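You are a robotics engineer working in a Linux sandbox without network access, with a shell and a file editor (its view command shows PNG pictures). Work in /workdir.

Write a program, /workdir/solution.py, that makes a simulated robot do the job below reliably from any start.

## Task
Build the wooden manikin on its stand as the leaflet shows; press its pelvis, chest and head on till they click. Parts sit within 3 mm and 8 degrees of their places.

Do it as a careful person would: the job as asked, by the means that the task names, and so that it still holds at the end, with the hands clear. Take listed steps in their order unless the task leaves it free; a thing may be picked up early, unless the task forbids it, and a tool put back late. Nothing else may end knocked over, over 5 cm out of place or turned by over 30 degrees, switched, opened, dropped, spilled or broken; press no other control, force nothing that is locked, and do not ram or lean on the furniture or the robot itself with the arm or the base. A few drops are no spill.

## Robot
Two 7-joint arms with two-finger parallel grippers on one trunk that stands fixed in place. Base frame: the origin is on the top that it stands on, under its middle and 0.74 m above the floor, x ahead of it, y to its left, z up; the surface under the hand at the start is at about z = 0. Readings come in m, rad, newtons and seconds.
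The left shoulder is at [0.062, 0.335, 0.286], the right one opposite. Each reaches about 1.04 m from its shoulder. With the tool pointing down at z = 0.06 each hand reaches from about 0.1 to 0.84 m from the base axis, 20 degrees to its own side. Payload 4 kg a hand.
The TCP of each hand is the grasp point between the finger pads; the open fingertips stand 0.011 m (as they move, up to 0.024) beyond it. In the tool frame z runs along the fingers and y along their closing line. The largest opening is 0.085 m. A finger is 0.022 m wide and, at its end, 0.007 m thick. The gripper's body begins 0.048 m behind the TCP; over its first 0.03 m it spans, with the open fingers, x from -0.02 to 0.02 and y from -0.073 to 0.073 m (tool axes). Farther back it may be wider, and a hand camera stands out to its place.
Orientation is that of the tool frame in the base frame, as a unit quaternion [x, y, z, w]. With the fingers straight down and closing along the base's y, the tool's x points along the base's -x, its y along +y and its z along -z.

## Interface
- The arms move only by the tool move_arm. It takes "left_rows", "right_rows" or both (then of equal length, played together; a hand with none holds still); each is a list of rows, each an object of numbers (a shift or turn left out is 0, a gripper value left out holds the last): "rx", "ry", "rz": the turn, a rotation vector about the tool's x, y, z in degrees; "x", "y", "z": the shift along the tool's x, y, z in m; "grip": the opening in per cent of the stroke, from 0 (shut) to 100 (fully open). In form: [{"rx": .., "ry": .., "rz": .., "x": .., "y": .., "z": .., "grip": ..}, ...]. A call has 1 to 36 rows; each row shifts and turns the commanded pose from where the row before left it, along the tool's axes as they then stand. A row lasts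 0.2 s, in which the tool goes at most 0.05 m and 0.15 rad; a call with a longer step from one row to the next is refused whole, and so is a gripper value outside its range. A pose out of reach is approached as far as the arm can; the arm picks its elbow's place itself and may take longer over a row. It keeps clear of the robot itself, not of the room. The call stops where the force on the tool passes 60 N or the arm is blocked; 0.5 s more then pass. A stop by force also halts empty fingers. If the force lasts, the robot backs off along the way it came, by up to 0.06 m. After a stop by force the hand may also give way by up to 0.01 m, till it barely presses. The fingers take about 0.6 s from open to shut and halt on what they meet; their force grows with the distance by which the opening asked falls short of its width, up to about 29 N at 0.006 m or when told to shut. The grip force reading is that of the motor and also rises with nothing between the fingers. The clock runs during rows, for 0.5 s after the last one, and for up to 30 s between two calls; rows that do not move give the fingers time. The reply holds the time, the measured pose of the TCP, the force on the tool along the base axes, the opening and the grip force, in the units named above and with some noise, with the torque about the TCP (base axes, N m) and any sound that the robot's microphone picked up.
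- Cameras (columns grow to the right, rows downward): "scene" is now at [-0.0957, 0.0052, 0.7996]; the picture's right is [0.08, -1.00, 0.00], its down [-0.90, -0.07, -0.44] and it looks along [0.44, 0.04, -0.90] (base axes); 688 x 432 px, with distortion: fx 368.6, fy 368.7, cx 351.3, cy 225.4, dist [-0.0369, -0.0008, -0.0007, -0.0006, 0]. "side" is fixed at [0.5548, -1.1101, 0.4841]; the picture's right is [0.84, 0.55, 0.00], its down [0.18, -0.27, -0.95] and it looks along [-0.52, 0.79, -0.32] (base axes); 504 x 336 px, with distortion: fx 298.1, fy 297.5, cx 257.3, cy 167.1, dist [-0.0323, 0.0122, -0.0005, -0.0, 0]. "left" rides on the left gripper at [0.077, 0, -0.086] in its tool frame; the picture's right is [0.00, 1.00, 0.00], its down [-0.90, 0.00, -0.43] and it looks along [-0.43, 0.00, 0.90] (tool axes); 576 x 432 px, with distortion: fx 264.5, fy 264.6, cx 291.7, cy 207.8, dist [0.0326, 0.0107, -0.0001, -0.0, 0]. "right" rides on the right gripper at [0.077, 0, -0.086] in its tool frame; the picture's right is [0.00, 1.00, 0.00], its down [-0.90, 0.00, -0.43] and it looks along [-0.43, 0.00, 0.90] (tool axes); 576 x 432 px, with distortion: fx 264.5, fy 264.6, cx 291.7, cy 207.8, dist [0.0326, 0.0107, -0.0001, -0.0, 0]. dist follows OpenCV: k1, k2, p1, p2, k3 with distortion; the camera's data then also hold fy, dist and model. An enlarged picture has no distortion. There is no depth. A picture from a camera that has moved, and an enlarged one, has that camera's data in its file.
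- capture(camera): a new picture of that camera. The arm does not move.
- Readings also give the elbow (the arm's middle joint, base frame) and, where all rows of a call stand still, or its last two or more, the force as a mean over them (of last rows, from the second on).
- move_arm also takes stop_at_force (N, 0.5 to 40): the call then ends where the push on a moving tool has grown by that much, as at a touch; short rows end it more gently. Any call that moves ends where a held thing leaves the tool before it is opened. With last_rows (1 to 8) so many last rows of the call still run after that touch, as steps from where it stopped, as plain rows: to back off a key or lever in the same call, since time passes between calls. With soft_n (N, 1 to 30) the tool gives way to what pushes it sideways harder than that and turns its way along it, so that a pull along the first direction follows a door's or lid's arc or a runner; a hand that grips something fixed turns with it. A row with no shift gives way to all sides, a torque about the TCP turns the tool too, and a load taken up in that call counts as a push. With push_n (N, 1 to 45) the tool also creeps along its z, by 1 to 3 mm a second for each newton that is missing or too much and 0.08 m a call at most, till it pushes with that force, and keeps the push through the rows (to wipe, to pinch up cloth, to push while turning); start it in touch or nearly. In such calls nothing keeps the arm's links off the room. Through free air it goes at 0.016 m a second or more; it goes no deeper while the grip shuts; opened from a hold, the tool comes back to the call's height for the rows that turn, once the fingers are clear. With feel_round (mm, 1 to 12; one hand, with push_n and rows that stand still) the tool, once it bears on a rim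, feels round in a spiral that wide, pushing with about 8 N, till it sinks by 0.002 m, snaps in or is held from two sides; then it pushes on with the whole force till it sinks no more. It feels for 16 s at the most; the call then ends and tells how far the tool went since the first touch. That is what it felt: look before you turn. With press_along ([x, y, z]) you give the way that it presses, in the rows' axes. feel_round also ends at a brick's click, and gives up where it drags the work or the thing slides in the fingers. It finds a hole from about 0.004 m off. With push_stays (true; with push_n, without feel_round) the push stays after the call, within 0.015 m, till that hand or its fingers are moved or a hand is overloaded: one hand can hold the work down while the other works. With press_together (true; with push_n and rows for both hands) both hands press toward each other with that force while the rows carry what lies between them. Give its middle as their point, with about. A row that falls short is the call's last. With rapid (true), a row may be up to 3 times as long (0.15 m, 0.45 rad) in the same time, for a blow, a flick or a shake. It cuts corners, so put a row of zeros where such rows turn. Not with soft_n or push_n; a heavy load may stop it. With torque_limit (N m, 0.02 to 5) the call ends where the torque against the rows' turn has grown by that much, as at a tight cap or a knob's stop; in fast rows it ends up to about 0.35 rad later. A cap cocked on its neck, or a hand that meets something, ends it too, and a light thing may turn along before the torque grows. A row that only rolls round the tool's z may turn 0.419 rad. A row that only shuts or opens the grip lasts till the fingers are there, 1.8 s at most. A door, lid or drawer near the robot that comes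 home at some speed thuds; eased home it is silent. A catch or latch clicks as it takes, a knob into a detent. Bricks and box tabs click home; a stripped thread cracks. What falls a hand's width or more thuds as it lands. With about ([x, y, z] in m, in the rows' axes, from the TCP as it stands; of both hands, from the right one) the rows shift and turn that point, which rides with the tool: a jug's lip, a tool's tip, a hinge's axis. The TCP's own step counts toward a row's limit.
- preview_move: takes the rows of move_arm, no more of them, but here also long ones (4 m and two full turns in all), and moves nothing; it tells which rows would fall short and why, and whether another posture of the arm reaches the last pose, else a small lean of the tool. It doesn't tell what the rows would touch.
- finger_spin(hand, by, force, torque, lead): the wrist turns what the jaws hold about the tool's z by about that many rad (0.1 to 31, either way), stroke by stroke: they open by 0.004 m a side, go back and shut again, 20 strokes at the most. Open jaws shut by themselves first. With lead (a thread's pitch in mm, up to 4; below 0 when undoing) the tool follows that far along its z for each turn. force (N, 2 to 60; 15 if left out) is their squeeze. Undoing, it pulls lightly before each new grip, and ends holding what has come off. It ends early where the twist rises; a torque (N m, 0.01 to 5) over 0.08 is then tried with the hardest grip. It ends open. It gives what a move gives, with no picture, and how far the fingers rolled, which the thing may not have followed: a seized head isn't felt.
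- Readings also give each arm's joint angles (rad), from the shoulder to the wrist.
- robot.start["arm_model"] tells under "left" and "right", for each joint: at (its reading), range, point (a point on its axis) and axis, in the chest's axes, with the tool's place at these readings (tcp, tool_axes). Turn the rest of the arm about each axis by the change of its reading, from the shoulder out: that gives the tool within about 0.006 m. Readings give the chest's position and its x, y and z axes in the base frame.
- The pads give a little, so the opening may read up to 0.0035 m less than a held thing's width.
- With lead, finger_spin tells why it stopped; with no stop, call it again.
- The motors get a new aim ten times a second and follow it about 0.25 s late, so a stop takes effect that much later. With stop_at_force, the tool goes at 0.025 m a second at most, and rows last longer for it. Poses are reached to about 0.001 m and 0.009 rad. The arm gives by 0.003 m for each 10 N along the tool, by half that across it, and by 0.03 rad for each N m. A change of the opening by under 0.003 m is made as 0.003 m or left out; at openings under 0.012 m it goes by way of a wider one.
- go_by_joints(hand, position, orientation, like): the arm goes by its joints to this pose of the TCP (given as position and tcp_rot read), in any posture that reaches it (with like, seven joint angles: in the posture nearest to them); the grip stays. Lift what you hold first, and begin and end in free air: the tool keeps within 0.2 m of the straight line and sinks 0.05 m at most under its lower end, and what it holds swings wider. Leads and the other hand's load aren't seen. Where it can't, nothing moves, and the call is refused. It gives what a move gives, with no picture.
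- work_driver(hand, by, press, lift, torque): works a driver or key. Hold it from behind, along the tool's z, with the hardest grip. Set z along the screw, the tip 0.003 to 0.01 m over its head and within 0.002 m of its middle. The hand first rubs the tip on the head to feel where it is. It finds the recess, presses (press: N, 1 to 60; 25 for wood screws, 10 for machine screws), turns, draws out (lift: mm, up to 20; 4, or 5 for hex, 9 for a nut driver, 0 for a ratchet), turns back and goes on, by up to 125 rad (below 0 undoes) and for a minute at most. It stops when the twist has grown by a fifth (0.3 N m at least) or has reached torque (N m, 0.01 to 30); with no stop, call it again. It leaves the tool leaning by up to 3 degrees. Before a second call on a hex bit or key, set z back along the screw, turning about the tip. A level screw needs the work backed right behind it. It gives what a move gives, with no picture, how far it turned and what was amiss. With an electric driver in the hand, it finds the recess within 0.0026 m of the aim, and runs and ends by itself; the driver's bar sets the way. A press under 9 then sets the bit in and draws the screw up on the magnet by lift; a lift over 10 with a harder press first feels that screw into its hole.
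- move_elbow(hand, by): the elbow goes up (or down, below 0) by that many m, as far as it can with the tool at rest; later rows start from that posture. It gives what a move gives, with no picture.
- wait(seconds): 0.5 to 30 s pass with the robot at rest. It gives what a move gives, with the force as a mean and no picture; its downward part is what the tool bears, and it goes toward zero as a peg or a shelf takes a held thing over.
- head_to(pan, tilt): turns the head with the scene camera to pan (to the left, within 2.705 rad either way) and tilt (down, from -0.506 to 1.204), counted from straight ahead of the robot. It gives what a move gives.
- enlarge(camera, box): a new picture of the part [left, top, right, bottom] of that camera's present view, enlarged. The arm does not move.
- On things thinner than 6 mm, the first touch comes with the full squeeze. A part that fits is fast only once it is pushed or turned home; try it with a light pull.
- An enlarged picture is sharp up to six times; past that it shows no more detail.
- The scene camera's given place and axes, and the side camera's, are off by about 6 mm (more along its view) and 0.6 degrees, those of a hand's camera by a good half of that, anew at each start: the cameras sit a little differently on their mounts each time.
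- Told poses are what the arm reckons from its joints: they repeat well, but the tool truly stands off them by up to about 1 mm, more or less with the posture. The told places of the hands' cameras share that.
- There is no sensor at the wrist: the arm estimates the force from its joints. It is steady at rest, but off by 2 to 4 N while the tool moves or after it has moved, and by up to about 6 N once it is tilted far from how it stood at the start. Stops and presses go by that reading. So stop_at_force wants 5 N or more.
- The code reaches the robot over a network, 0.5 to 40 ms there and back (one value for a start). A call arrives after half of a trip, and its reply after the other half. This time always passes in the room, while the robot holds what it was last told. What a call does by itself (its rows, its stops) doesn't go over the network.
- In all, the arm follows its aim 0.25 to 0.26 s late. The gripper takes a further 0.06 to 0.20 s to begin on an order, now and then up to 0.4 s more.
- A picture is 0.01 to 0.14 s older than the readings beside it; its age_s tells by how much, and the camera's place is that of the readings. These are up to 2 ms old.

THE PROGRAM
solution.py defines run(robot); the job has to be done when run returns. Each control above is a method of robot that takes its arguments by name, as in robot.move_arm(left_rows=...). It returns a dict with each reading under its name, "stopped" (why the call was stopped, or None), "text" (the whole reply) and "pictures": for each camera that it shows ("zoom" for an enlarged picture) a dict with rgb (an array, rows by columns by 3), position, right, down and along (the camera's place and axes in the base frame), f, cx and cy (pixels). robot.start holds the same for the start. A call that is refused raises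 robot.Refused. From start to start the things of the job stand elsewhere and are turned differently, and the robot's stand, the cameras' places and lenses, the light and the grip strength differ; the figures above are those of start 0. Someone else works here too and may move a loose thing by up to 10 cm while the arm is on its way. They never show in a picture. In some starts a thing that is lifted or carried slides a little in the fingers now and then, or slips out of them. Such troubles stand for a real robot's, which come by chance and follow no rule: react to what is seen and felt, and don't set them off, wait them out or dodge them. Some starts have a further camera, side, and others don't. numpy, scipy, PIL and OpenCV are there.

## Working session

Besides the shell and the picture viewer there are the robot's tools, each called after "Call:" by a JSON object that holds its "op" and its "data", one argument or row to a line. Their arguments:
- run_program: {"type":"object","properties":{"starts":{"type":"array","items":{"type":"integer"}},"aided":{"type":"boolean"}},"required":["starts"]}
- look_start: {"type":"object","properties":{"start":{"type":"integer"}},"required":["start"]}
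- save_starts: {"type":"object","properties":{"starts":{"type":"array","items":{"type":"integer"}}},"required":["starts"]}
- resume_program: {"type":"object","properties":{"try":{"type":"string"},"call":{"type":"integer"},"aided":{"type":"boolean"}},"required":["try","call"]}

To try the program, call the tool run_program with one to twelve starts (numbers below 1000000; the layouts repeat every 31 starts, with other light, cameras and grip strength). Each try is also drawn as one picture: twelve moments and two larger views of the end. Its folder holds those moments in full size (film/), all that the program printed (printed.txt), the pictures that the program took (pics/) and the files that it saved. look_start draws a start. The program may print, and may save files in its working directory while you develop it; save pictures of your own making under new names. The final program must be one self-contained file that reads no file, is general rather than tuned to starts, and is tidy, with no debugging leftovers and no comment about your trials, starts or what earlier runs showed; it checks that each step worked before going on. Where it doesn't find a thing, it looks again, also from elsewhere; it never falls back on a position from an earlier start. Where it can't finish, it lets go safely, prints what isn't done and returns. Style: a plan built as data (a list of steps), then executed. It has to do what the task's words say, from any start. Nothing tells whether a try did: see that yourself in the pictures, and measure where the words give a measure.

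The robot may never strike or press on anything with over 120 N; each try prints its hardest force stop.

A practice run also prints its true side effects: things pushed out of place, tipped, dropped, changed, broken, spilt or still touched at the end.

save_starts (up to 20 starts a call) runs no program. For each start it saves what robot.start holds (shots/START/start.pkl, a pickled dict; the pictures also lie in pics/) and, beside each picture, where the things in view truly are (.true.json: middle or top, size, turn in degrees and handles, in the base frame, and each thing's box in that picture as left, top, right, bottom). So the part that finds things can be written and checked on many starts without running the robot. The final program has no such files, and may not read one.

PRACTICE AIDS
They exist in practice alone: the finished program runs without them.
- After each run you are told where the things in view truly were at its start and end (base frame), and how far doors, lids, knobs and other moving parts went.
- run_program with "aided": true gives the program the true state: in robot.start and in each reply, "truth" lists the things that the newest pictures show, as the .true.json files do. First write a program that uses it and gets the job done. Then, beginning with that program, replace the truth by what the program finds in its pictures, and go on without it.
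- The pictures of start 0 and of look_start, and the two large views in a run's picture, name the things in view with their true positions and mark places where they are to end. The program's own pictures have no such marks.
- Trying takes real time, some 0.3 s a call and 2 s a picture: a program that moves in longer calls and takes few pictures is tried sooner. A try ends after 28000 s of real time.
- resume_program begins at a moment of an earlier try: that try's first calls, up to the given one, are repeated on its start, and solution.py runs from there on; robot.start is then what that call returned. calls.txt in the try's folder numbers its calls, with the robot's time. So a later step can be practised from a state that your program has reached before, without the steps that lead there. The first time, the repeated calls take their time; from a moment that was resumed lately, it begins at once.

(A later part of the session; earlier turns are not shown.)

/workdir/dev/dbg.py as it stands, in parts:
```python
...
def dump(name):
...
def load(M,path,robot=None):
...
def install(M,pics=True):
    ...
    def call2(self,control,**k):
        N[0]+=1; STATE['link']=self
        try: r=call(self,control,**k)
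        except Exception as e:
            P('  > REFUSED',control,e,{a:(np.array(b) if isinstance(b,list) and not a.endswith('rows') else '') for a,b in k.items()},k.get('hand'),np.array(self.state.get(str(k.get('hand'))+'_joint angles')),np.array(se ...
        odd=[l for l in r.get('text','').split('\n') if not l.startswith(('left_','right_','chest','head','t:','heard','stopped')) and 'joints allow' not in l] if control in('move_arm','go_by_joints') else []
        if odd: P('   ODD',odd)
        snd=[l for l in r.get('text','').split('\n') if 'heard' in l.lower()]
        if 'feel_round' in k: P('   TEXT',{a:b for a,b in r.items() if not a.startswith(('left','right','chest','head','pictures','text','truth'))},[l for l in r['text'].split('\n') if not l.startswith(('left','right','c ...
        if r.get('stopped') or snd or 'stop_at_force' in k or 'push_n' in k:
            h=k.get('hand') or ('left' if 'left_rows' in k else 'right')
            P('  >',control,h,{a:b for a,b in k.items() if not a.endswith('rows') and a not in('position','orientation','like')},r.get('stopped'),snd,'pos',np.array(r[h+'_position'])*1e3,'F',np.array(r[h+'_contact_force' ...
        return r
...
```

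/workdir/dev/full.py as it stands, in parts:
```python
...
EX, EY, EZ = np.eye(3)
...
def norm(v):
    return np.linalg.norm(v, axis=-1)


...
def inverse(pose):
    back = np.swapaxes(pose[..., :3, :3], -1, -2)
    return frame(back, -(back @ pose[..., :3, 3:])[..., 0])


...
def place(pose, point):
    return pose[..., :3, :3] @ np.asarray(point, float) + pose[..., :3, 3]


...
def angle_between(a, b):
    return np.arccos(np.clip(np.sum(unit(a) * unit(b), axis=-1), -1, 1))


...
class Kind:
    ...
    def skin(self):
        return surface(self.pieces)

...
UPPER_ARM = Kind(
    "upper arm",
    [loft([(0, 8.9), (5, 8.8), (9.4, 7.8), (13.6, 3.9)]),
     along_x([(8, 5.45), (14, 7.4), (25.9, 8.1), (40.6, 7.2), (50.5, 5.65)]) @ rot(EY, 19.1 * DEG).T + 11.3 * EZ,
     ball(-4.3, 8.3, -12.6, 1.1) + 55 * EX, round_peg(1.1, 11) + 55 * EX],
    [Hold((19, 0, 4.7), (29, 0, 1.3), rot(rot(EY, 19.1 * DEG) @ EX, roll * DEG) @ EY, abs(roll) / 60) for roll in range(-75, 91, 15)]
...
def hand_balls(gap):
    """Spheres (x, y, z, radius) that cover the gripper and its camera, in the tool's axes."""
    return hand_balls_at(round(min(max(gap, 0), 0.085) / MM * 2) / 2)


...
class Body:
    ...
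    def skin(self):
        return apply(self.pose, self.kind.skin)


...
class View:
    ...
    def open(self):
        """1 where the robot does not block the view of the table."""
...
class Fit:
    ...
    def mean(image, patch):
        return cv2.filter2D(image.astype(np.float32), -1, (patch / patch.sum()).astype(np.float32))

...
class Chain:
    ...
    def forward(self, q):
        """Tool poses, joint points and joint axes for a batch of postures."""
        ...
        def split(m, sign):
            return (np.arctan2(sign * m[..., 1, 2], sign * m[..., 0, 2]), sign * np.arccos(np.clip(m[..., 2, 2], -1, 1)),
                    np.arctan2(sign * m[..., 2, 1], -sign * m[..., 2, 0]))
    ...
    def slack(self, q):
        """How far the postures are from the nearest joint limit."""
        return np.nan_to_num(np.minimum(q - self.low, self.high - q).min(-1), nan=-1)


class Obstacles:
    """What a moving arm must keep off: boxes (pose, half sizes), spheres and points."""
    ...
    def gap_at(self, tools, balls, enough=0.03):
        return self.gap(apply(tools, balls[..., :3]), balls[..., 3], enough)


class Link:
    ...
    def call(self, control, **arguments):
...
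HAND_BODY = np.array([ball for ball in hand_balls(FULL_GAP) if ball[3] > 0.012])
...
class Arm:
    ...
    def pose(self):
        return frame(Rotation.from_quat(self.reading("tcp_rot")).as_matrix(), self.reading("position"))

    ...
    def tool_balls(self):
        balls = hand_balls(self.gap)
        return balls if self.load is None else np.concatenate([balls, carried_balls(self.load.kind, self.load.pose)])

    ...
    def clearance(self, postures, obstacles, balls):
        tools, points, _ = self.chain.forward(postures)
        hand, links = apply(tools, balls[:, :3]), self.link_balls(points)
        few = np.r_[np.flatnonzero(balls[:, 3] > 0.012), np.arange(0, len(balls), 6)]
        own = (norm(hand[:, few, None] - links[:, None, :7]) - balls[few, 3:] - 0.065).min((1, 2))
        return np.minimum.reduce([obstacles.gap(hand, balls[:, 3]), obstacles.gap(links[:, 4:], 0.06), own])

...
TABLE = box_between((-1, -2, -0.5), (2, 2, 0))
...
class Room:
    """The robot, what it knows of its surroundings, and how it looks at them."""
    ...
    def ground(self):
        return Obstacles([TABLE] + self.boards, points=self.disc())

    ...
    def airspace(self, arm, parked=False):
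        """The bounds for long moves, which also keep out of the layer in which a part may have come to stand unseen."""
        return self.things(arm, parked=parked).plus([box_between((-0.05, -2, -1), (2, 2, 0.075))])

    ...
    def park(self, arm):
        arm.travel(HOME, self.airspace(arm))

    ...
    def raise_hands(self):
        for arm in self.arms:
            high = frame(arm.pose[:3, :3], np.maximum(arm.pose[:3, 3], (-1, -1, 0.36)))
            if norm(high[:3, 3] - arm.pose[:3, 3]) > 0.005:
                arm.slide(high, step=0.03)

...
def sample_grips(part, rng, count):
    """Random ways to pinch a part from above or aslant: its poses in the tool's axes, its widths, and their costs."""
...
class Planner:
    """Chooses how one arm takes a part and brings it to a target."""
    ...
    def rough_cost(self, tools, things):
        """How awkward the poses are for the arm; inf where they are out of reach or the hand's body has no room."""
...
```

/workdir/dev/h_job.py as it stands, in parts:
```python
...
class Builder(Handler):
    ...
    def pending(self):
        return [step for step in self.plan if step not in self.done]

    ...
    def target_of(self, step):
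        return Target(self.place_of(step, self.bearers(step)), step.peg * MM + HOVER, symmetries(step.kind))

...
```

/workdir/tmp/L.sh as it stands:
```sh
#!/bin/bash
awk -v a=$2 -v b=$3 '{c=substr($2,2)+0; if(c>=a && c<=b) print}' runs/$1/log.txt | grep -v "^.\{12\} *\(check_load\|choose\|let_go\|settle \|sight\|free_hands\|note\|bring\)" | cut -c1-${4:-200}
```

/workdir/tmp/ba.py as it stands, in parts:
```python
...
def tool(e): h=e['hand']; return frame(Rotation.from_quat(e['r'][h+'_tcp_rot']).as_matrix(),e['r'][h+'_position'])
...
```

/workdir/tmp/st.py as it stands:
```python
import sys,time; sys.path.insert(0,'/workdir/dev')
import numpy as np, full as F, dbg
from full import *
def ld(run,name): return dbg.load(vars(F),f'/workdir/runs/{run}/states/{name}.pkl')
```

View /workdir/tmp/m.png

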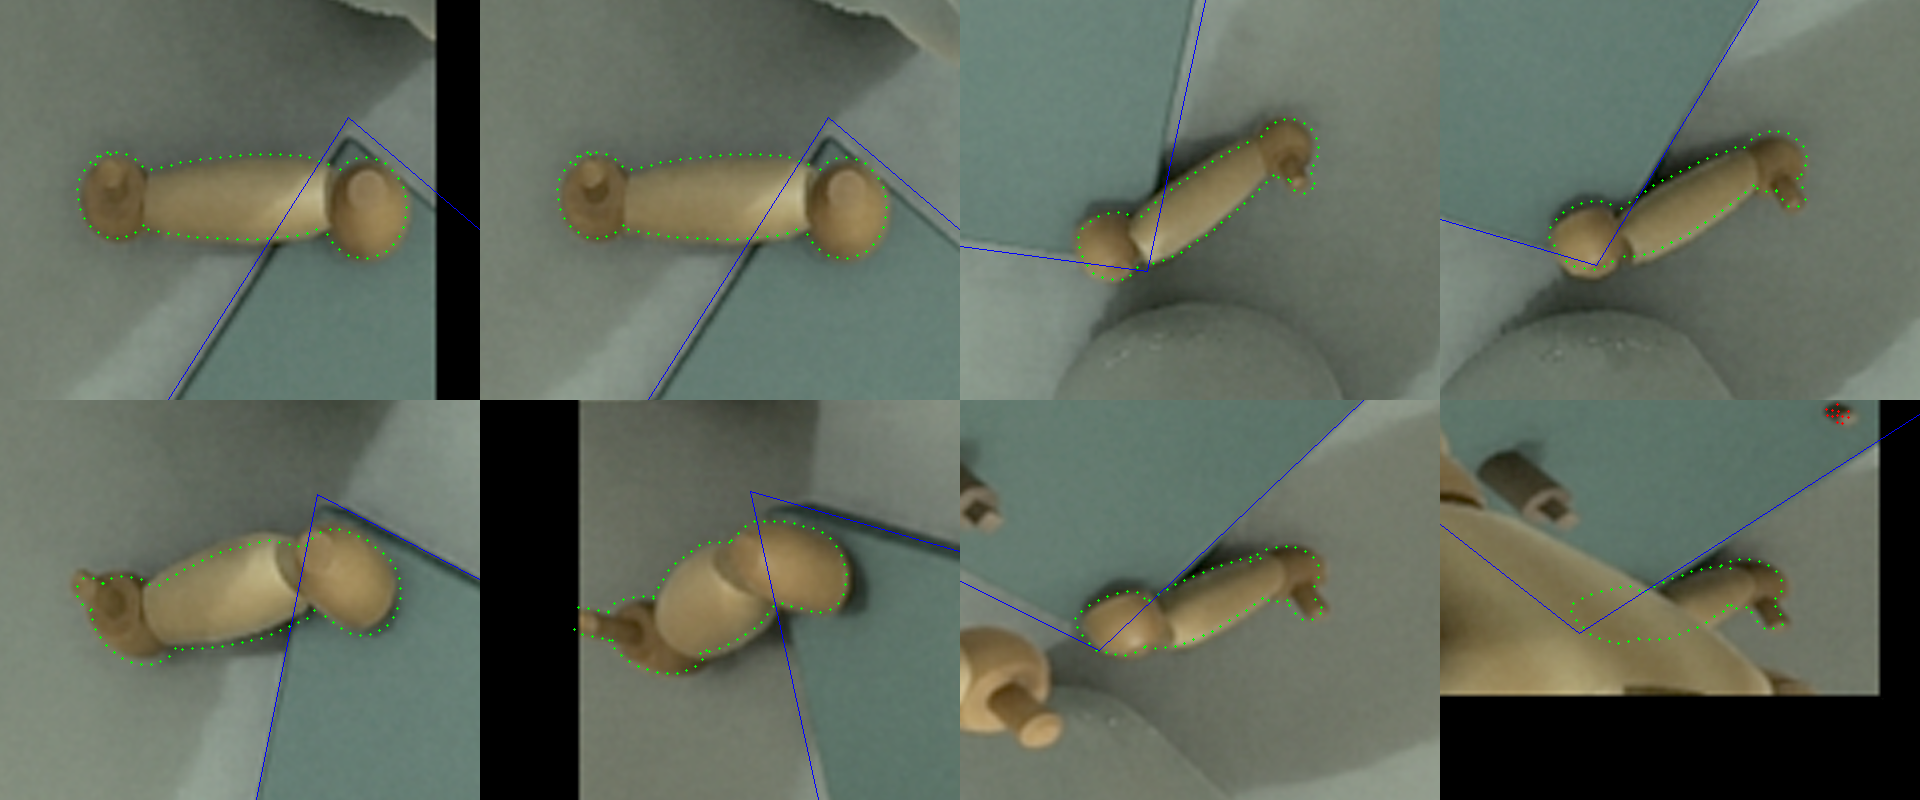

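```bash
cd /workdir/tmp; cat > q3.py <<'E'
from st import *
b=ld('016_start11','s986'); room=b.room
part=[p for p in room.loose if p.kind is UPPER_ARM][0]
np.set_printoptions(precision=1)
print('pose',part.pose[:3,3]*1e3,'lowest',part.skin[:,2].min()*1e3)
for arm in room.arms:
    g,w,c=sample_grips(part,room.rng,6000); picks=part.pose@inverse(g)
    P=Planner(room,arm,part,b.target_of(b.pending()[0]))
    rc=P.rough_cost(picks,P.before)
    balls=np.array([hand_balls(x+0.005) for x in w])
    h=P.ground.gap_at(picks,balls,0.003); t=Obstacles([TABLE]).gap_at(picks,balls,0.003)
    print(arm.hand,len(g),'ground ok',(h>0.001).sum(),'table ok',(t>0.001).sum(),'rough ok',np.isfinite(rc).sum())
    tips=place(inverse(g),(0,0,0.02))
    for i in np.flatnonzero(h>0.001)[:6]: print('  G',tips[i]*1e3,picks[i,:3,2]*100,rc[i],1e3*P.before.gap_at(picks[i],HAND_BODY))
    for i in np.flatnonzero(np.isfinite(rc))[:6]: print('  R',tips[i]*1e3,picks[i,:3,2]*100,h[i]*1e3,t[i]*1e3)
E
python q3.py
```

```text
pose [ 141.9 -316.5   18.2] lowest 0.8063566976176106
left 1902 ground ok 158 table ok 1341 rough ok 157
  G [25.5 -0.3  3.4] [ 58.7  13.4 -79.9] inf -63.14419909195303
  G [26.8 -0.4  3.5] [ 54.1  41.3 -73.3] inf -60.12079653144224
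  G [28.1  0.   4.1] [ 40.5 -24.  -88.2] inf -72.6938681624168
  G [25.7 -0.1  2.6] [ 59.1   2.2 -80.6] inf -78.38239342527793
  G [26.1 -0.1  2.8] [ 55.1  37.2 -74.7] inf -53.94897630688365
  G [26.5  0.6  4.7] [ -7.   74.4 -66.5] inf -51.472683711710665
  R [22.6 -0.4  3.2] [-56.7  -6.5 -82.1] -6.425995113502091 3.0
  R [28.5 -3.  -0.4] [-32.4 -45.4 -83. ] -7.310216697923879 -0.055051903319979334
  R [29.4 -1.8  0. ] [-21.  -58.  -78.7] -6.531872123061388 -0.5668552841742492
  R [24.5 -3.6 -1. ] [-18.2 -33.3 -92.5] -9.196022944427632 2.3008385753431573
  R [25.  -1.2  1.4] [ -7.2 -51.1 -85.7] -8.729899848652911 3.0
  R [28.5  0.1  1.6] [-20.1 -30.1 -93.2] -6.7721713959818235 3.0
right 1812 ground ok 161 table ok 1317 rough ok 64
  G [30.2  0.   7.2] [ 40.5 -24.  -88.2] inf -75.64725675063752
  G [31.3 -0.3 -0.9] [ -0.8  58.8 -80.9] inf -43.74527695697782
  G [15.2  0.   4.9] [  4.4  92.4 -38.1] inf -95.32506287446903
  G [19.9 -0.   4.3] [  3.9  45.  -89.2] inf -15.552024877143005
  G [14.4  0.   6.2] [ 22.   66.2 -71.6] inf -36.74437488786452
  G [20.7  0.   4.3] [ 18.   -7.4 -98.1] inf -71.22005830721942
  R [ 1.1 -0.4  2.2] [  2.8 -78.9 -61.4] -4.004232853444233 3.0
  R [24.9 -3.6  0.5] [-59.2  -1.  -80.6] -8.998155359897286 0.003006816486373796
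  R [24.9  1.9  3.9] [-57.3  -5.3 -81.8] -5.153278539249276 3.0
  R [23.1 -1.2  2.6] [-69.2  34.2 -63.6] -6.460788117283207 0.6957271624499449
  R [1.8 0.  5.4] [ 33.2 -76.5 -55.2] -4.1680456149580145 3.0
  R [ 3.2 -1.2  3.9] [ -1.8 -84.9 -52.8] -3.4886688535153048 3.0
```

```bash
cd /workdir; grep -h "REFUSED" runs/016_start12/log.txt runs/016_start10/log.txt runs/016_start6/log.txt | sed -e 's/go_by_joints was refused: it found no way there; nothing moved//' -e "s/array//g; s/'hand': '', //; s/'orientation': ([^)]*), //; s/ *> REFUSED go_by_joints//; s/'position'//; s/'like'//" | tr -s ' ' | cut -c1-200; python - <<'E'
import pickle
s=pickle.load(open('/workdir/shots/12/start.pkl','rb')); print(s['arm_model']['left']['range'])
E
tmp/L.sh 016_start12 455 530 150 | grep -v "REFUSED"
```

```text
 338 c469 {: ([0.46, 0.77, 0.17]), : ([-0.65, 0.56, -0.02, 1.82, 1.02, 0.46, -0.11])} left [-1.06 0.53 -0.02 2.02 1.85 -0.85 -0.39] [0.48 0.6 0.18]
 339 c471 {: ([0.48, 0.77, 0.2 ]), : ([-0.72, 0.47, -0.04, 1.88, 1.14, 0.27, -0.39])} left [-1.04 0.44 0. 1.98 1.95 -0.9 -0.54] [0.48 0.6 0.22]
 339 c473 {: ([0.52, 0.8 , 0.3 ]), : ([-0.66, 0.42, -0.01, 1.74, 1.12, 0.34, -0.17])} left [-1.02 0.37 0.03 1.93 2.03 -0.96 -0.68] [0.48 0.6 0.27]
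 340 c475 {: ([0.52, 0.79, 0.31]), : ([-0.62, 0.38, 0.05, 1.77, 1.09, 0.28, -0.32])} left [-1.01 0.3 0.05 1.87 2.1 -1.02 -0.81] [0.48 0.6 0.3 ]
 341 c477 {: ([0.55, 0.8 , 0.32]), : ([-0.63, 0.42, 0.04, 1.73, 1.22, 0.23, -0.34])} left [-0.99 0.26 0.07 1.79 2.16 -1.1 -0.93] [0.48 0.6 0.34]
 342 c480 {: ([0.58, 0.74, 0.34]), : ([-0.69, 0.34, -0.02, 1.81, 1.52, -0.02, -1.82])} left [-0.98 0.22 0.08 1.7 2.2 -1.17 -1.04] [0.48 0.6 0.38]
 343 c482 {: ([0.6 , 0.74, 0.29]), : ([-0.6 , 0.44, 0.07, 1.78, 1.51, -0.02, -1.86])} left [-0.97 0.19 0.09 1.61 2.24 -1.24 -1.15] [0.48 0.6 0.42]
 343 c484 {: ([0.6 , 0.78, 0.34]), : ([-0.69, 0.41, 0.03, 1.72, 1.47, -0.06, -1.99])} left [-0.96 0.17 0.1 1.5 2.27 -1.33 -1.25] [0.48 0.6 0.46]
 344 c486 {: ([0.65, 0.76, 0.35]), : ([-0.62, 0.46, 0.03, 1.64, 1.48, -0.04, -2.02])} left [-0.95 0.17 0.12 1.38 2.29 -1.41 -1.34] [0.48 0.6 0.5 ]
 345 c488 {: ([0.66, 0.79, 0.43]), : ([-0.68, 0.44, 0.06, 1.52, 1.55, -0.19, -2.01])} left [-0.95 0.18 0.13 1.24 2.29 -1.5 -1.44] [0.48 0.6 0.54]
 350 c492 {: ([0.5 , 0.13, 0.53]), : ([ 0.37, -0.29, -0.05, 2.12, 0.69, -0.02, -2.24])} left [-0.49 -0.04 -0.15 1.59 1.49 -0.82 -1.89] [0.61 0.29 0.73]
 351 c494 {: ([0.47, 0.08, 0.23]), : ([ 0.55, 0.19, -0.17, 2.2 , 1.27, 0.28, -2.29])} left [-0.48 -0.04 -0.14 1.46 1.61 -0.81 -2.06] [0.61 0.29 0.77]
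 353 c497 {: ([0.63, 0.05, 0.3 ]), : ([ 0.41, 0.37, -0.16, 1.85, 1.42, 0.22, -2.52])} left [-0.24 0.05 -0.34 1.59 1.75 -0.56 -2.38] [0.63 0.11 0.64]
 354 c499 {: ([0.65, 0.07, 0.45]), : ([ 0.25, 0.18, -0.24, 1.8 , 1.5 , 0.14, -2.63])} left [-0.22 0.05 -0.33 1.46 1.93 -0.6 -2.6 ] [0.63 0.11 0.68]
 355 c501 {: ([0.65, 0.08, 0.44]), : ([ 0.34, 0.18, -0.07, 1.81, 1.52, 0.01, -2.61])} left [-0.2 0.06 -0.31 1.32 2.1 -0.65 -2.81] [0.63 0.11 0.72]
 580 c771 {: ([0.36, 0.54, 0.35]), : ([-0.59, -0.32, 0.2 , 2.24, -0.43, 0.55, -0.96])} left [-0.36 0.25 0.14 2.12 -1.03 -0.23 -0.34] [0.53 0.65 0.28]
 581 c773 {: ([0.44, 0.52, 0.36]), : ([-0.56, 0.02, 0.15, 1.75, -0.37, 1.09, 0.42])} left [-0.12 0.18 0.41 2.05 -1.71 -0.15 0.34] [0.53 0.65 0.33]
 582 c776 {: ([0.54, 0.38, 0.37]), : ([-0.46, 0.1 , 0.07, 1.85, -0.89, 0.97, 0.51])} left [-0.56 0.09 0.11 2.11 -1.85 0.13 0.76] [0.52 0.64 0.35]
 530 c654 {: ([0.31, 0.44, 0.3 ]), : ([ 0.05, 0.6 , 0.43, 1.5 , 0.1 , 1.93, -2.72])} left [0.65 0.36 0.03 2.35 1.1 0.62 0.9 ] [0.41 0.28 0.13]
 735 c941 {: ([0.54, 0.27, 0.56]), : ([ 0.56, 0.79, -0.13, 1.36, 0.8 , -1.28, 0.87])} right [ 0.5 0.36 -0.23 2.03 -0.28 -0.87 1.71] [0.61 0.05 0.46]
 736 c943 {: ([0.57, 0.24, 0.59]), : ([ 0.52, 0.68, -0.11, 1.4 , 0.77, -1.15, 0.88])} right [ 0.5 0.29 -0.22 1.97 -0.32 -0.74 1.74] [0.61 0.05 0.5 ]
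 737 c945 {: ([0.61, 0.21, 0.62]), : ([ 0.55, 0.62, -0.06, 1.43, 0.57, -1.06, 0.88])} right [ 0.52 0.23 -0.2 1.9 -0.36 -0.61 1.79] [0.61 0.05 0.53]
 738 c947 {: ([0.58, 0.26, 0.63]), : ([ 0.55, 0.69, -0.16, 1.3 , 0.7 , -1.05, 0.98])} right [ 0.53 0.18 -0.17 1.82 -0.44 -0.48 1.87] [0.61 0.05 0.58]
 738 c949 {: ([0.6 , 0.22, 0.68]), : ([ 0.54, 0.58, -0.09, 1.34, 0.64, -0.99, 1.02])} right [ 0.57 0.14 -0.13 1.73 -0.56 -0.37 1.99] [0.61 0.05 0.62]
 186 c211 {: ([0.37, 0.09, 0.22]), : ([ 0.09, 0.75, -0.38, 1.42, -0.28, 1.58, -0.36])} left [-0.56 0.45 -0.12 1.9 -0.32 1.27 -0.58] [0.35 0.36 0.19]
 187 c214 {: ([0.37, 0.09, 0.22]), : ([ 0.09, 0.75, -0.38, 1.42, -0.28, 1.58, -0.36])} left [-0.08 0.53 -0.37 1.57 -0.2 1.49 -0.43] [0.38 0.18 0.24]
 188 c217 {: ([0.37, 0.09, 0.22]), : ([ 0.09, 0.75, -0.38, 1.42, -0.28, 1.58, -0.36])} left [-0.04 0.59 -0.35 1.45 -0.34 1.54 -0.36] [0.41 0.12 0.26]
 189 c219 {: ([0.35, 0.12, 0.25]), : ([ 0.1 , 0.71, -0.3 , 1.41, -0.32, 1.76, -0.2 ])} left [-0.04 0.55 -0.35 1.39 -0.35 1.64 -0.41] [0.41 0.13 0.3 ]
 190 c222 {: ([0.37, 0.09, 0.22]), : ([ 0.09, 0.75, -0.38, 1.42, -0.28, 1.58, -0.36])} left [-0.07 0.61 -0.45 1.4 -0.34 1.65 -0.41] [0.39 0.11 0.29]
 724 c879 {: ([-0.06, -0.27, 0.66]), : ([ 2.16, -1.03, -0.98, 2.46, -1.54, -1.19, -1.51])} right [ 0.36 -0.78 0.32 2.25 -1.7 1.43 -1.13] [ 0.1 -0.11 0.72]
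 755 c944 {: ([ 0.17, -0.13, 0.65]), : ([ 1.86, -0.96, -0.18, 2.11, -2.03, -0.99, -1.87])} right [ 2.09 -0.16 -0.08 2.19 -2.09 -1.27 -2.05] [0.14 0. 0.4 ]
 757 c946 {: ([ 0.15, -0.05, 0.68]), : ([ 1.58, -0.72, -0.23, 1.99, -2.07, -0.83, -0.88])} right [ 2.07 -0.21 -0.09 2.08 -2.13 -1.34 -1.91] [0.14 0. 0.43]
[[-3.05433, 3.05433], [-2.19911, 2.19911], [-3.05433, 3.05433], [0.03491, 2.53073], [-3.05433, 3.05433], [-2.04204, 2.04204], [-3.05433, 3.05433]]
  334 c461    fit58 pick pelvis d[-0.4 -0.2 -0.2] r[ 0.3 -0.5 -0. ] 282-0/284,258-24/282 a0.95 
  335 c463      > move_arm left {'stop_at_force': 8} None [] pos [455.2 546.5  23.9] F [ 0.2 -0.3  1.4]
  337 c467     fit59 fit_load pelvis d[0.3 0.1 0.1] r[ 0.  -0.4 -0.2] 226-8/244 a0.94 
  337 c467   seat left put on the pelvis 
  341 c478     !! NoWay the left arm finds no way
  341 c478  PRINT Trouble at 'put on the pelvis': the left arm finds no way.
  341 c478  recover
  341 c478    put_aside left
  342 c479      fit60 fit_load pelvis d[ 0. -0. -0.] r[ 0.1 -0.2  0.1] 230-0/244 a0.98 
  342 c479     set_down left 
  345 c489       !! NoWay the left arm finds no way
  345 c489  PRINT Trouble at 'put on the pelvis': the left arm finds no way.
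  345 c489  recover
  345 c489    put_aside left
  346 c490      fit61 fit_load pelvis d[-0. -0.  0.] r[-0.1 -0.1 -0.1] 223-0/244 a0.97 
  346 c490     set_down left 
  355 c502       !! NoWay the left arm finds no way
  355 c502  PRINT Trouble at 'put on the pelvis': the left arm finds no way.
  355 c502  recover
  355 c502    put_aside left
  356 c503      fit62 fit_load pelvis d[-0.  0.  0.] r[-0.1  0.2 -0.1] 215-12/244 a0.92 
  356 c503     set_down left 
  362 c508        fit63 fit_load pelvis d[ 0.1 -0.  -0. ] r[ 0.1 -0.1  0.1] 233-1/244 a0.97 
  363 c510        > move_arm left {'stop_at_force': 5} None [] pos [460.5 768.5  23.8] F [-0.2 -1.3  0.5]
  365 c515      fit64 set_down pelvis d[-0.8  0.9  0. ] r[-4.2 -3.9 -0.1] 250-29/280,281-0/282 a0.94 
  365 c515   review
  368 c519    fit65 locate foot d[ 0.4 -0.4 -0.3] r[ 1.5  0.7 -0.4] 54-7/75 a0.82 | stand d[-0.1 -0.   0.1] r[-0.  0.  0.] 59-0/61 a0.92 doubt 0.927
  368 c519    fit66 locate foot d[ 0.5  0.1 -0.2] r[ 0.4  0.4 -0.5] 74-8/84 a0.85 | stand d[-0.2 -0.2  0.1] r[0. 0. 0.] 49-0/53 a0.90 doubt 0.914
  368 c519    fit67 locate shin d[ 0.6 -0.1 -0.4] r[0.4 0.5 0.2] 80-5/93 a0.89 | foot d[ 0.2 -0.4 -0.2] r[ 0.2 -0.  -0.4] 52-7/75 a0.82 doubt 1.016
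  368 c519    fit68 locate shin d[ 0.4 -0.1 -0.1] r[ 0.5  0.7 -0. ] 99-4/104 a0.91 | foot d[ 0.5 -0.1 -0.1] r[ 0.1  0.1 -0.4] 74-7/83 a0.86 doubt 0.90
  368 c519    fit69 locate thigh d[ 1.2 -1.2 -0.5] r[ 2.1  1.3 -0.1] 105-6/114 a0.90 | shin d[ 0.3 -0.1 -0.2] r[0.  0.2 0.1] 80-6/94 a0.88 doubt 1.199
  368 c519    fit70 locate thigh d[ 0.4 -0.3 -0.1] r[0.7 0.6 0.2] 133-5/143 a0.93 | shin d[0.1 0.1 0.2] r[ 0.1  0.2 -0. ] 100-3/104 a0.92 doubt 1.033
  368 c519    fit71 locate pelvis d[0. 0. 0.] r[ 0.  0. -0.] 0-218/218 a0.03 | thigh d[0.4 0.3 0.1] r[0.  0.  0.1] 64-4/71 a0.88 | thigh d[ 0.   0.  -
  373 c524    fit72 locate pelvis d[-0.7  0.2  0.7] r[ 0.3 -0.9 -1.4] 0-222/222,10-139/160 a0.04 | thigh d[ 0.4  0.2 -0.2] r[0.1 0.  0.2] 67-4/73,13-1
  377 c529    fit73 locate pelvis d[-1.8  1.3  1. ] r[-1.6 -2.1 -0.3] 0-222/222,9-138/159,17-83/241 a0.07 | thigh d[ 0.5  0.1 -0.5] r[ 0.  -0.1  0.1] 
```

```bash
cd /workdir; cat > solution.py <<'E'
import sys,pickle
sys.path.insert(0,'/workdir/dev')
from full import *
def run(robot):
    room=Room(robot); room.raise_hands(); rng=np.random.default_rng(int(abs(robot.start['left_position'][0])*1e4))
    for arm in room.arms: room.park(arm)
    arm=room.arms[0]; obs=room.airspace(arm); data=[]
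    while len(data)<330:
        q0=arm.joints
        q=q0+rng.normal(0,1,7)*(0.4,0.3,0.3,0.3,0.9,0.9,1.0)*rng.uniform(0.2,1.2)
        if arm.chain.slack(q)<0.07 or abs(q[2])>1.2 or abs(q[0])>1.3 or q[3]<0.8: continue
        line=np.linspace(q0,q,21); tools=arm.chain.forward(line)[0]; path=tools[:,:3,3]
        if norm(path-np.linspace(path[0],path[-1],21)).max()>0.12 or path[:,2].min()<path[[0,-1],2].min()-0.03: continue
        if arm.clearance(line,obs,arm.tool_balls()).min()<0.025 or path[:,2].min()<0.33 or path[-1,0]<0.15 or path[-1,0]>0.55 or path[-1,1]>0.7: continue
        t=robot.start['t'] if not data else arm.link.state['t']
        try:
            r=arm.link.call("go_by_joints",hand='left',position=path[-1].tolist(),orientation=Rotation.from_matrix(tools[-1,:3,:3]).as_quat().tolist(),like=q.tolist()); ok=1
        except NoWay: ok=0
        data.append((ok,q0,q,arm.joints,arm.link.state['t']-t))
    pickle.dump(data,open('gbj.pkl','wb'))
E
```

```text
(no output)
```

Call:
{"op": "run_program", "data": {
  "starts": [12,11]
}}

```text
start 12: the program ran to its end; ended at 867 s after 335 calls; force stops 0; side effects: none; picture: runs/017_start12/film.png
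truly, at the start (base frame, m): manikin foot middle [0.157, 0.579, 0.016], turned 143.0 degrees; manikin shin middle [0.443, 0.339, 0.036], turned 44.0 degrees; manikin thigh middle [0.393, 0.467, 0.036], turned 37.0 degrees; manikin foot middle [0.408, 0.18, 0.016], turned -72.0 degrees; manikin shin middle [0.35, 0.181, 0.05], turned -4.0 degrees; manikin thigh middle [0.409, 0.255, 0.011], turned -98.0 degrees; manikin waist middle [0.165, 0.442, 0.009], turned 96.0 degrees; manikin upper arm middle [0.404, 0.627, 0.008], turned 55.0 degrees; manikin forearm middle [0.281, 0.247, 0.052], turned -90.0 degrees; manikin upper arm middle [0.399, 0.38, 0.008], turned 104.0 degrees; manikin forearm middle [0.281, 0.177, 0.052], turned -90.0 degrees; manikin pelvis middle [0.384, 0.762, 0.013], turned 122.0 degrees; manikin chest middle [0.143, 0.207, 0.017], turned -97.0 degrees; manikin head middle [0.121, 0.7, 0.014], turned 158.0 degrees; peg board middle [0.283, 0.63, 0.021], turned -90.0 degrees; top rail middle [0.288, -0.075, 0.007], turned 0.0 degrees
truly, at the end (base frame, m): manikin foot middle [0.157, 0.579, 0.016], turned 143.0 degrees; manikin shin middle [0.443, 0.339, 0.036], turned 44.0 degrees; manikin thigh middle [0.393, 0.467, 0.036], turned 37.0 degrees; manikin foot middle [0.408, 0.18, 0.016], turned -72.0 degrees; manikin shin middle [0.35, 0.181, 0.05], turned -4.0 degrees; manikin thigh middle [0.409, 0.255, 0.011], turned -98.0 degrees; manikin waist middle [0.165, 0.442, 0.009], turned 96.0 degrees; manikin upper arm middle [0.404, 0.627, 0.008], turned 55.0 degrees; manikin forearm middle [0.281, 0.247, 0.052], turned -90.0 degrees; manikin upper arm middle [0.399, 0.38, 0.008], turned 104.0 degrees; manikin forearm middle [0.281,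 0.177, 0.052], turned -90.0 degrees; manikin pelvis middle [0.384, 0.762, 0.013], turned 122.0 degrees; manikin chest middle [0.143, 0.207, 0.017], turned -97.0 degrees; manikin head middle [0.121, 0.7, 0.014], turned 158.0 degrees; frame side middle [0.297, -0.475, 0.051], turned 0.0 degrees; frame side middle [0.297, -0.41, 0.051], turned 0.0 degrees

start 11: the simulator could not run this start; take another
```

```bash
cd /workdir/tmp; cat > q4.py <<'E'
from st import *
import pickle
d=pickle.load(open('/workdir/runs/017_start12/gbj.pkl','rb'))
ok=np.array([x[0] for x in d])>0; q0,q,qe=(np.array([x[i] for x in d]) for i in (1,2,3)); t=np.array([x[4] for x in d])
print(ok.mean())
dev=np.abs(qe-q).max(1)
for lo,hi in ((0,.1),(.1,.2),(.2,.3),(.3,.4),(.4,.5),(.5,.7),(.7,1),(1,2.1)):
    m=(np.abs(q[:,5])>=lo)&(np.abs(q[:,5])<hi); m0=(np.abs(q0[:,5])>=lo)&(np.abs(q0[:,5])<hi)
    print(lo,hi,'goal',m.sum(),(~ok&m).sum(),'dev',np.round(np.percentile(dev[m&ok],[50,90,100]),2),'start',m0.sum(),(~ok&m0).sum())
cross=q0[:,5]*q[:,5]<0; print('cross',cross.sum(),(~ok&cross).sum())
for i in np.flatnonzero(~ok)[:25]: print('X',q0[i],q[i])
for i in np.flatnonzero(ok&(dev>0.3))[:14]: print('D',q0[i],q[i],qe[i],round(t[i],1))
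E
python q4.py
```

```text
0.9636363636363636
0 0.1 goal 17 0 dev [0.1  0.47 1.17] start 16 1
0.1 0.2 goal 15 0 dev [0.06 0.11 0.13] start 15 0
0.2 0.3 goal 16 0 dev [0.04 0.07 0.18] start 19 2
0.3 0.4 goal 17 0 dev [0.03 0.09 0.1 ] start 16 0
0.4 0.5 goal 14 1 dev [0.02 0.12 0.13] start 18 0
0.5 0.7 goal 31 1 dev [0.04 0.13 1.22] start 28 0
0.7 1 goal 31 1 dev [0.04 0.08 1.57] start 30 2
1 2.1 goal 189 9 dev [0.03 0.08 1.71] start 188 7
cross 34 3
X [-0.08  0.55 -0.58  1.51 -1.61  1.56 -1.5 ] [ 0.27  0.77 -0.61  1.48 -1.83  1.56 -1.8 ]
X [ 0.93 -0.11 -0.07  1.59 -0.97 -0.75 -2.14] [ 0.31 -0.02  0.19  1.75 -0.18 -1.79 -2.67]
X [ 1.69 -0.71 -0.24  1.52 -1.98 -1.61 -2.74] [ 1.25 -0.29 -0.53  1.99 -1.35 -1.9  -2.75]
X [ 1.69 -0.71 -0.24  1.52 -1.98 -1.61 -2.74] [ 1.24 -0.89 -0.02  1.95 -1.81 -0.77 -1.38]
X [ 0.38 -0.55  0.52  2.05  2.44 -0.21 -0.78] [ 1.08 -1.02  0.83  2.26  2.63  0.62 -0.18]
X [ 0.27 -0.44  0.15  1.84  1.49 -1.46 -1.18] [ 0.22 -0.23  0.49  2.21  0.85 -1.92 -1.35]
X [ 0.36 -0.73  0.39  1.6   2.45 -1.1  -2.03] [-0.   -0.49  0.37  1.97  2.64  0.47 -1.96]
X [ 0.3  -0.45  0.64  1.83  1.87 -0.9  -1.27] [ 1.11  0.11  0.51  1.91  0.54 -1.05 -0.93]
X [ 0.1   0.2   1.12  1.78  0.96 -1.91 -1.25] [-0.49  0.36  0.37  1.93 -0.15 -1.97 -1.2 ]
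X [ 0.58  0.38 -0.49  1.01 -0.17  0.1  -0.21] [ 0.85  0.59 -0.27  1.1  -0.31 -1.93  0.7 ]
X [-0.29 -0.11  0.77  1.86 -0.92  1.25 -1.26] [-0.48  0.25  0.71  1.76 -2.6   1.55 -1.15]
X [-0.2  -0.39 -0.32  0.99 -1.6   0.24 -2.24] [-0.48 -0.35 -0.1   1.61 -2.91  1.14 -1.6 ]
D [ 0.73 -0.21  0.01  1.17 -2.9  -1.87 -2.36] [ 0.78 -0.69 -0.28  1.6  -2.44 -1.44 -2.29] [ 1.64 -0.54 -0.26  1.59 -1.98 -2.   -2.7 ] 3.3
D [ 1.64 -0.54 -0.26  1.59 -1.98 -2.   -2.7 ] [ 1.25 -0.78 -0.14  1.53 -2.34 -1.27 -2.51] [ 1.69 -0.71 -0.24  1.52 -1.98 -1.61 -2.74] 1.9
D [ 0.74 -0.81  1.08  2.2   0.04  0.66 -1.09] [ 0.37 -1.    0.84  1.89 -0.48  1.21 -1.93] [ 0.04 -0.67  1.05  1.89 -0.82  1.55 -1.5 ] 3.3
D [ 0.1  -0.2   0.72  1.9  -0.27  0.05  0.03] [-0.01 -0.59  0.38  1.63  0.49 -0.04  0.84] [-0.7  -0.47  0.25  1.64  1.3  -0.5  -0.33] 5.0
D [-0.69 -0.27  0.17  1.81  1.9  -0.2  -0.72] [-0.87 -0.72 -0.13  1.71  1.47 -0.95 -0.12] [ 0.7  -0.6  -0.07  1.71  1.31  0.45  0.77] 5.1
D [-0.18 -0.07  0.32  2.24  1.84 -0.22 -1.23] [ 0.27  0.01  0.61  2.16  1.22 -1.27 -1.77] [-0.07  0.02  0.25  2.15  1.22 -1.26 -1.77] 3.8
D [ 0.38 -0.3  -0.19  2.3  -1.08  0.48 -1.87] [ 0.25 -0.66 -0.18  1.95 -1.29  0.58 -1.24] [ 0.9  -0.61 -0.06  1.96 -0.07  0.21 -2.3 ] 3.5
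D [ 0.98 -0.15  0.35  1.91 -1.22  0.23 -2.69] [ 1.17 -0.65  0.7   1.24 -1.11 -0.03 -1.89] [ 0.57 -0.36  0.88  1.24 -1.89  0.49 -1.74] 4.0
D [ 0.3  -0.24  0.13  1.7  -0.62  1.12 -1.28] [ 0.46 -0.64 -0.29  1.44  0.4   0.98 -0.47] [ 0.82 -0.57 -0.32  1.45  0.81  1.15 -0.76] 4.8
D [ 0.15 -0.19  0.2   1.15  1.23  1.06 -2.52] [ 1.11 -0.74  0.09  0.88  1.43  1.27 -2.42] [ 0.28 -0.5   0.85  0.91 -0.28  0.88 -1.76] 5.3
```

```bash
cd /workdir; sed -n 464,471p runs/016_start12/calls.txt; cat > solution.py <<'E'
import sys,pickle
sys.path.insert(0,'/workdir/dev')
from full import *
import full,dbg
def run(robot):
    b=dbg.load(vars(full),'/workdir/runs/016_start12/states/t478.pkl',robot); room=b.room; arm=room.arms[0]; arm.aim=arm.pose
    rng=np.random.default_rng(1); obs=room.airspace(arm); data=[]
    def go(q):
        q0=arm.joints; tool=arm.chain.forward(q)[0]; t=arm.link.state['t']
        try:
            r=arm.link.call("go_by_joints",hand='left',position=tool[:3,3].tolist(),orientation=Rotation.from_matrix(tool[:3,:3]).as_quat().tolist(),like=q.tolist()); ok=1
        except NoWay: ok=0
        data.append((ok,q0,q,arm.joints,arm.link.state['t']-t)); return ok
    home=arm.joints; goal=np.array([-0.65, 0.56, -0.02, 1.82, 1.02, 0.46, -0.11]); print(home)
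    for s in (0.1,0.2,0.35,0.5,0.65,0.8,1):
        if go(home+s*(goal-home)): go(home)
    for s in np.linspace(0.1,1,10): go(home+s*(goal-home))
    go(home)
    while len(data)<200:
        q0=arm.joints
        q=q0+rng.normal(0,1,7)*(0.4,0.3,0.3,0.3,0.9,0.9,1.0)*rng.uniform(0.2,1.2)
        if arm.chain.slack(q)<0.07 or abs(q[2])>1.2 or abs(q[0])>1.3 or q[3]<0.8 or q[1]<-0.3: continue
        line=np.linspace(q0,q,21); tools=arm.chain.forward(line)[0]; path=tools[:,:3,3]
        if norm(path-np.linspace(path[0],path[-1],21)).max()>0.12 or path[:,2].min()<path[[0,-1],2].min()-0.03: continue
        if arm.clearance(line,obs,arm.tool_balls()).min()<0.02 or path[-1,0]<0.15 or path[-1,1]>0.85 or path[-1,2]>0.55: continue
        go(q)
    pickle.dump(data,open('gbj.pkl','wb'))
E
```

```text
464 721.8 s move_arm
465 722.9 s move_arm
466 725.0 s move_arm
467 725.0 s enlarge
468 726.5 s go_by_joints
469 727.8 s move_arm
470 729.2 s move_arm
471 730.6 s move_arm
```

Call:
{"op": "resume_program", "data": {
  "try": "016_start12",
  "call": 467
}}

```text
start 12: the program ran to its end; ended at 1145 s after 200 calls; force stops 0; side effects: mk pelvis is still touched; picture: runs/018_start12/film.png
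truly, at the start (base frame, m): manikin foot middle [0.157, 0.579, 0.016], turned 143.0 degrees; manikin shin middle [0.443, 0.339, 0.036], turned 44.0 degrees; manikin thigh middle [0.393, 0.467, 0.036], turned 37.0 degrees; manikin foot middle [0.408, 0.18, 0.016], turned -72.0 degrees; manikin shin middle [0.35, 0.181, 0.05], turned -4.0 degrees; manikin thigh middle [0.409, 0.255, 0.011], turned -98.0 degrees; manikin waist middle [0.165, 0.442, 0.009], turned 96.0 degrees; manikin upper arm middle [0.404, 0.627, 0.008], turned 55.0 degrees; manikin forearm middle [0.281, 0.247, 0.052], turned -90.0 degrees; manikin upper arm middle [0.399, 0.38, 0.008], turned 104.0 degrees; manikin forearm middle [0.281, 0.177, 0.052], turned -90.0 degrees; manikin pelvis middle [0.384, 0.762, 0.013], turned 122.0 degrees; manikin chest middle [0.143, 0.207, 0.017], turned -97.0 degrees; manikin head middle [0.121, 0.7, 0.014], turned 158.0 degrees; peg board middle [0.283, 0.63, 0.021], turned -90.0 degrees; top rail middle [0.288, -0.075, 0.007], turned 0.0 degrees
truly, at the end (base frame, m): manikin foot middle [0.241, 0.457, 0.026], turned -90.0 degrees; manikin shin middle [0.25, 0.423, 0.067], turned 35.0 degrees; manikin thigh middle [0.25, 0.423, 0.128], turned -89.0 degrees; manikin foot middle [0.241, 0.423, 0.026], turned -91.0 degrees; manikin shin middle [0.25, 0.456, 0.067], turned 34.0 degrees; manikin thigh middle [0.25, 0.457, 0.128], turned -120.0 degrees; manikin waist middle [0.165, 0.442, 0.009], turned 96.0 degrees; manikin upper arm middle [0.404, 0.627, 0.008], turned 55.0 degrees; manikin forearm middle [0.281, 0.247, 0.052], turned -90.0 degrees; manikin upper arm middle [0.399, 0.38, 0.008], turned 104.0 degrees; manikin forearm middle [0.281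, 0.177, 0.052], turned -90.0 degrees; manikin pelvis middle [0.515, 0.431, 0.454], turned -129.0 degrees; manikin chest middle [0.143, 0.207, 0.017], turned -97.0 degrees; manikin head middle [0.121, 0.7, 0.014], turned 158.0 degrees; manikin leaflet middle [0.605, 0.403, 0.133], turned -91.0 degrees; frame side middle [0.297, -0.475, 0.051], turned 0.0 degrees
[-1.09  0.67 -0.04  2.12  1.81 -0.89 -0.39]
```

```bash
cd /workdir/tmp; cat > q4.py <<'E'
from st import *
import pickle
d=pickle.load(open('/workdir/runs/018_start12/gbj.pkl','rb'))
b=ld('016_start12','t478'); arm=b.room.arms[0]
ok=np.array([x[0] for x in d])>0; q0,q,qe=(np.array([x[i] for x in d]) for i in (1,2,3)); t=np.array([x[4] for x in d])
print(ok.mean())
def info(i):
    T=arm.chain.forward(np.linspace(q0[i],q[i],21))[0]
    tilt=np.degrees(angle_between(T[:,:3,:3]@T[0,2,:3],EZ))
    return f'{ok[i]:d} {q0[i]} {q[i]} dev {np.abs(qe[i]-q[i]).max():.2f} p {T[0,:3,3]} {T[-1,:3,3]} tilt {tilt.max():.0f} {tilt[-1]:.0f}'
for i in range(24): print(info(i))
print()
for i in np.flatnonzero(~ok)[6:30]: print(info(i))
tl=np.array([[float(x) for x in info(i).split()[-2:]] for i in range(len(d))])
for lo in range(0,120,10):
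    m=(tl[:,0]>=lo)&(tl[:,0]<lo+10); print(lo,m.sum(),(m&~ok).sum())
E
python q4.py
```

```text
0.975
1 [-1.09  0.67 -0.04  2.12  1.81 -0.89 -0.39] [-1.05  0.66 -0.04  2.09  1.73 -0.76 -0.36] dev 0.01 p [0.45 0.55 0.12] [0.47 0.58 0.11] tilt 8 8
1 [-1.04  0.66 -0.02  2.09  1.73 -0.76 -0.36] [-1.09  0.67 -0.04  2.12  1.81 -0.89 -0.39] dev 0.00 p [0.47 0.58 0.11] [0.45 0.55 0.12] tilt 7 7
1 [-1.09  0.67 -0.04  2.12  1.81 -0.89 -0.39] [-1.    0.65 -0.03  2.06  1.65 -0.62 -0.33] dev 0.03 p [0.45 0.54 0.12] [0.48 0.62 0.1 ] tilt 15 15
1 [-0.98  0.65 -0.01  2.06  1.66 -0.64 -0.34] [-1.09  0.67 -0.04  2.12  1.81 -0.89 -0.39] dev 0.01 p [0.48 0.62 0.1 ] [0.45 0.55 0.12] tilt 15 15
1 [-1.09  0.67 -0.03  2.12  1.81 -0.89 -0.39] [-0.94  0.63 -0.03  2.02  1.53 -0.42 -0.29] dev 0.00 p [0.45 0.55 0.12] [0.49 0.67 0.1 ] tilt 24 24
1 [-0.93  0.63 -0.03  2.02  1.53 -0.42 -0.29] [-1.09  0.67 -0.04  2.12  1.81 -0.89 -0.39] dev 0.01 p [0.49 0.67 0.1 ] [0.45 0.55 0.12] tilt 24 24
1 [-1.08  0.67 -0.03  2.12  1.81 -0.89 -0.4 ] [-0.87  0.61 -0.03  1.97  1.42 -0.21 -0.25] dev 0.01 p [0.45 0.55 0.12] [0.49 0.72 0.11] tilt 33 33
1 [-0.86  0.61 -0.02  1.97  1.41 -0.22 -0.24] [-1.09  0.67 -0.04  2.12  1.81 -0.89 -0.39] dev 0.00 p [0.49 0.72 0.11] [0.45 0.55 0.12] tilt 33 33
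1 [-1.09  0.67 -0.04  2.12  1.81 -0.89 -0.39] [-0.8   0.6  -0.03  1.93  1.3  -0.01 -0.21] dev 0.07 p [0.45 0.54 0.12] [0.49 0.75 0.13] tilt 40 40
1 [-0.82  0.6  -0.04  1.92  1.36  0.   -0.27] [-1.09  0.67 -0.04  2.12  1.81 -0.89 -0.39] dev 0.01 p [0.49 0.75 0.13] [0.45 0.55 0.12] tilt 40 40
0 [-1.09  0.67 -0.04  2.12  1.82 -0.89 -0.4 ] [-0.74  0.58 -0.02  1.88  1.18  0.19 -0.17] dev 1.08 p [0.45 0.54 0.12] [0.48 0.76 0.14] tilt 46 46
0 [-1.09  0.67 -0.04  2.12  1.82 -0.89 -0.4 ] [-0.65  0.56 -0.02  1.82  1.02  0.46 -0.11] dev 1.35 p [0.45 0.54 0.12] [0.46 0.77 0.16] tilt 53 53
1 [-1.09  0.67 -0.04  2.12  1.82 -0.89 -0.4 ] [-1.05  0.66 -0.04  2.09  1.73 -0.76 -0.36] dev 0.01 p [0.45 0.54 0.12] [0.47 0.58 0.11] tilt 8 8
1 [-1.04  0.66 -0.02  2.09  1.73 -0.76 -0.36] [-1.    0.65 -0.03  2.06  1.65 -0.62 -0.33] dev 0.03 p [0.47 0.58 0.11] [0.48 0.62 0.1 ] tilt 7 7
1 [-0.98  0.65 -0.01  2.06  1.65 -0.64 -0.34] [-0.96  0.64 -0.03  2.03  1.57 -0.48 -0.31] dev 0.01 p [0.48 0.62 0.1 ] [0.49 0.66 0.1 ] tilt 7 7
1 [-0.95  0.64 -0.02  2.03  1.57 -0.49 -0.3 ] [-0.91  0.63 -0.03  2.    1.5  -0.35 -0.28] dev 0.00 p [0.49 0.66 0.1 ] [0.49 0.69 0.11] tilt 6 6
1 [-0.91  0.62 -0.03  2.    1.49 -0.35 -0.27] [-0.87  0.61 -0.03  1.97  1.42 -0.21 -0.25] dev 0.01 p [0.49 0.69 0.11] [0.49 0.72 0.11] tilt 5 5
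1 [-0.88  0.62 -0.04  1.97  1.42 -0.21 -0.25] [-0.83  0.6  -0.03  1.94  1.34 -0.08 -0.22] dev 0.02 p [0.49 0.72 0.11] [0.49 0.74 0.12] tilt 5 5
1 [-0.83  0.6  -0.03  1.94  1.35 -0.07 -0.24] [-0.78  0.59 -0.03  1.91  1.26  0.06 -0.19] dev 0.11 p [0.49 0.74 0.12] [0.49 0.75 0.13] tilt 4 4
1 [-0.79  0.59 -0.03  1.91  1.15  0.05 -0.08] [-0.74  0.58 -0.02  1.88  1.18  0.19 -0.17] dev 0.05 p [0.49 0.75 0.13] [0.48 0.76 0.14] tilt 4 4
1 [-0.71  0.58  0.02  1.88  1.13  0.17 -0.12] [-0.69  0.57 -0.02  1.85  1.1   0.33 -0.14] dev 0.02 p [0.48 0.76 0.14] [0.47 0.77 0.15] tilt 4 4
1 [-0.7   0.57 -0.03  1.85  1.12  0.33 -0.16] [-0.65  0.56 -0.02  1.82  1.02  0.46 -0.11] dev 0.01 p [0.47 0.77 0.15] [0.46 0.77 0.16] tilt 4 4
0 [-0.66  0.56 -0.03  1.82  1.03  0.46 -0.11] [-1.09  0.67 -0.04  2.12  1.81 -0.89 -0.39] dev 1.35 p [0.46 0.77 0.16] [0.45 0.55 0.12] tilt 53 53
1 [-0.66  0.56 -0.03  1.82  1.03  0.46 -0.11] [-0.6   0.6   0.05  1.84  1.    0.39  0.21] dev 0.01 p [0.46 0.77 0.16] [0.46 0.76 0.13] tilt 11 11

0 26 0
10 59 1
20 48 1
30 32 0
40 14 1
50 13 2
60 4 0
70 1 0
80 2 0
90 0 0
100 1 0
110 0 0
```

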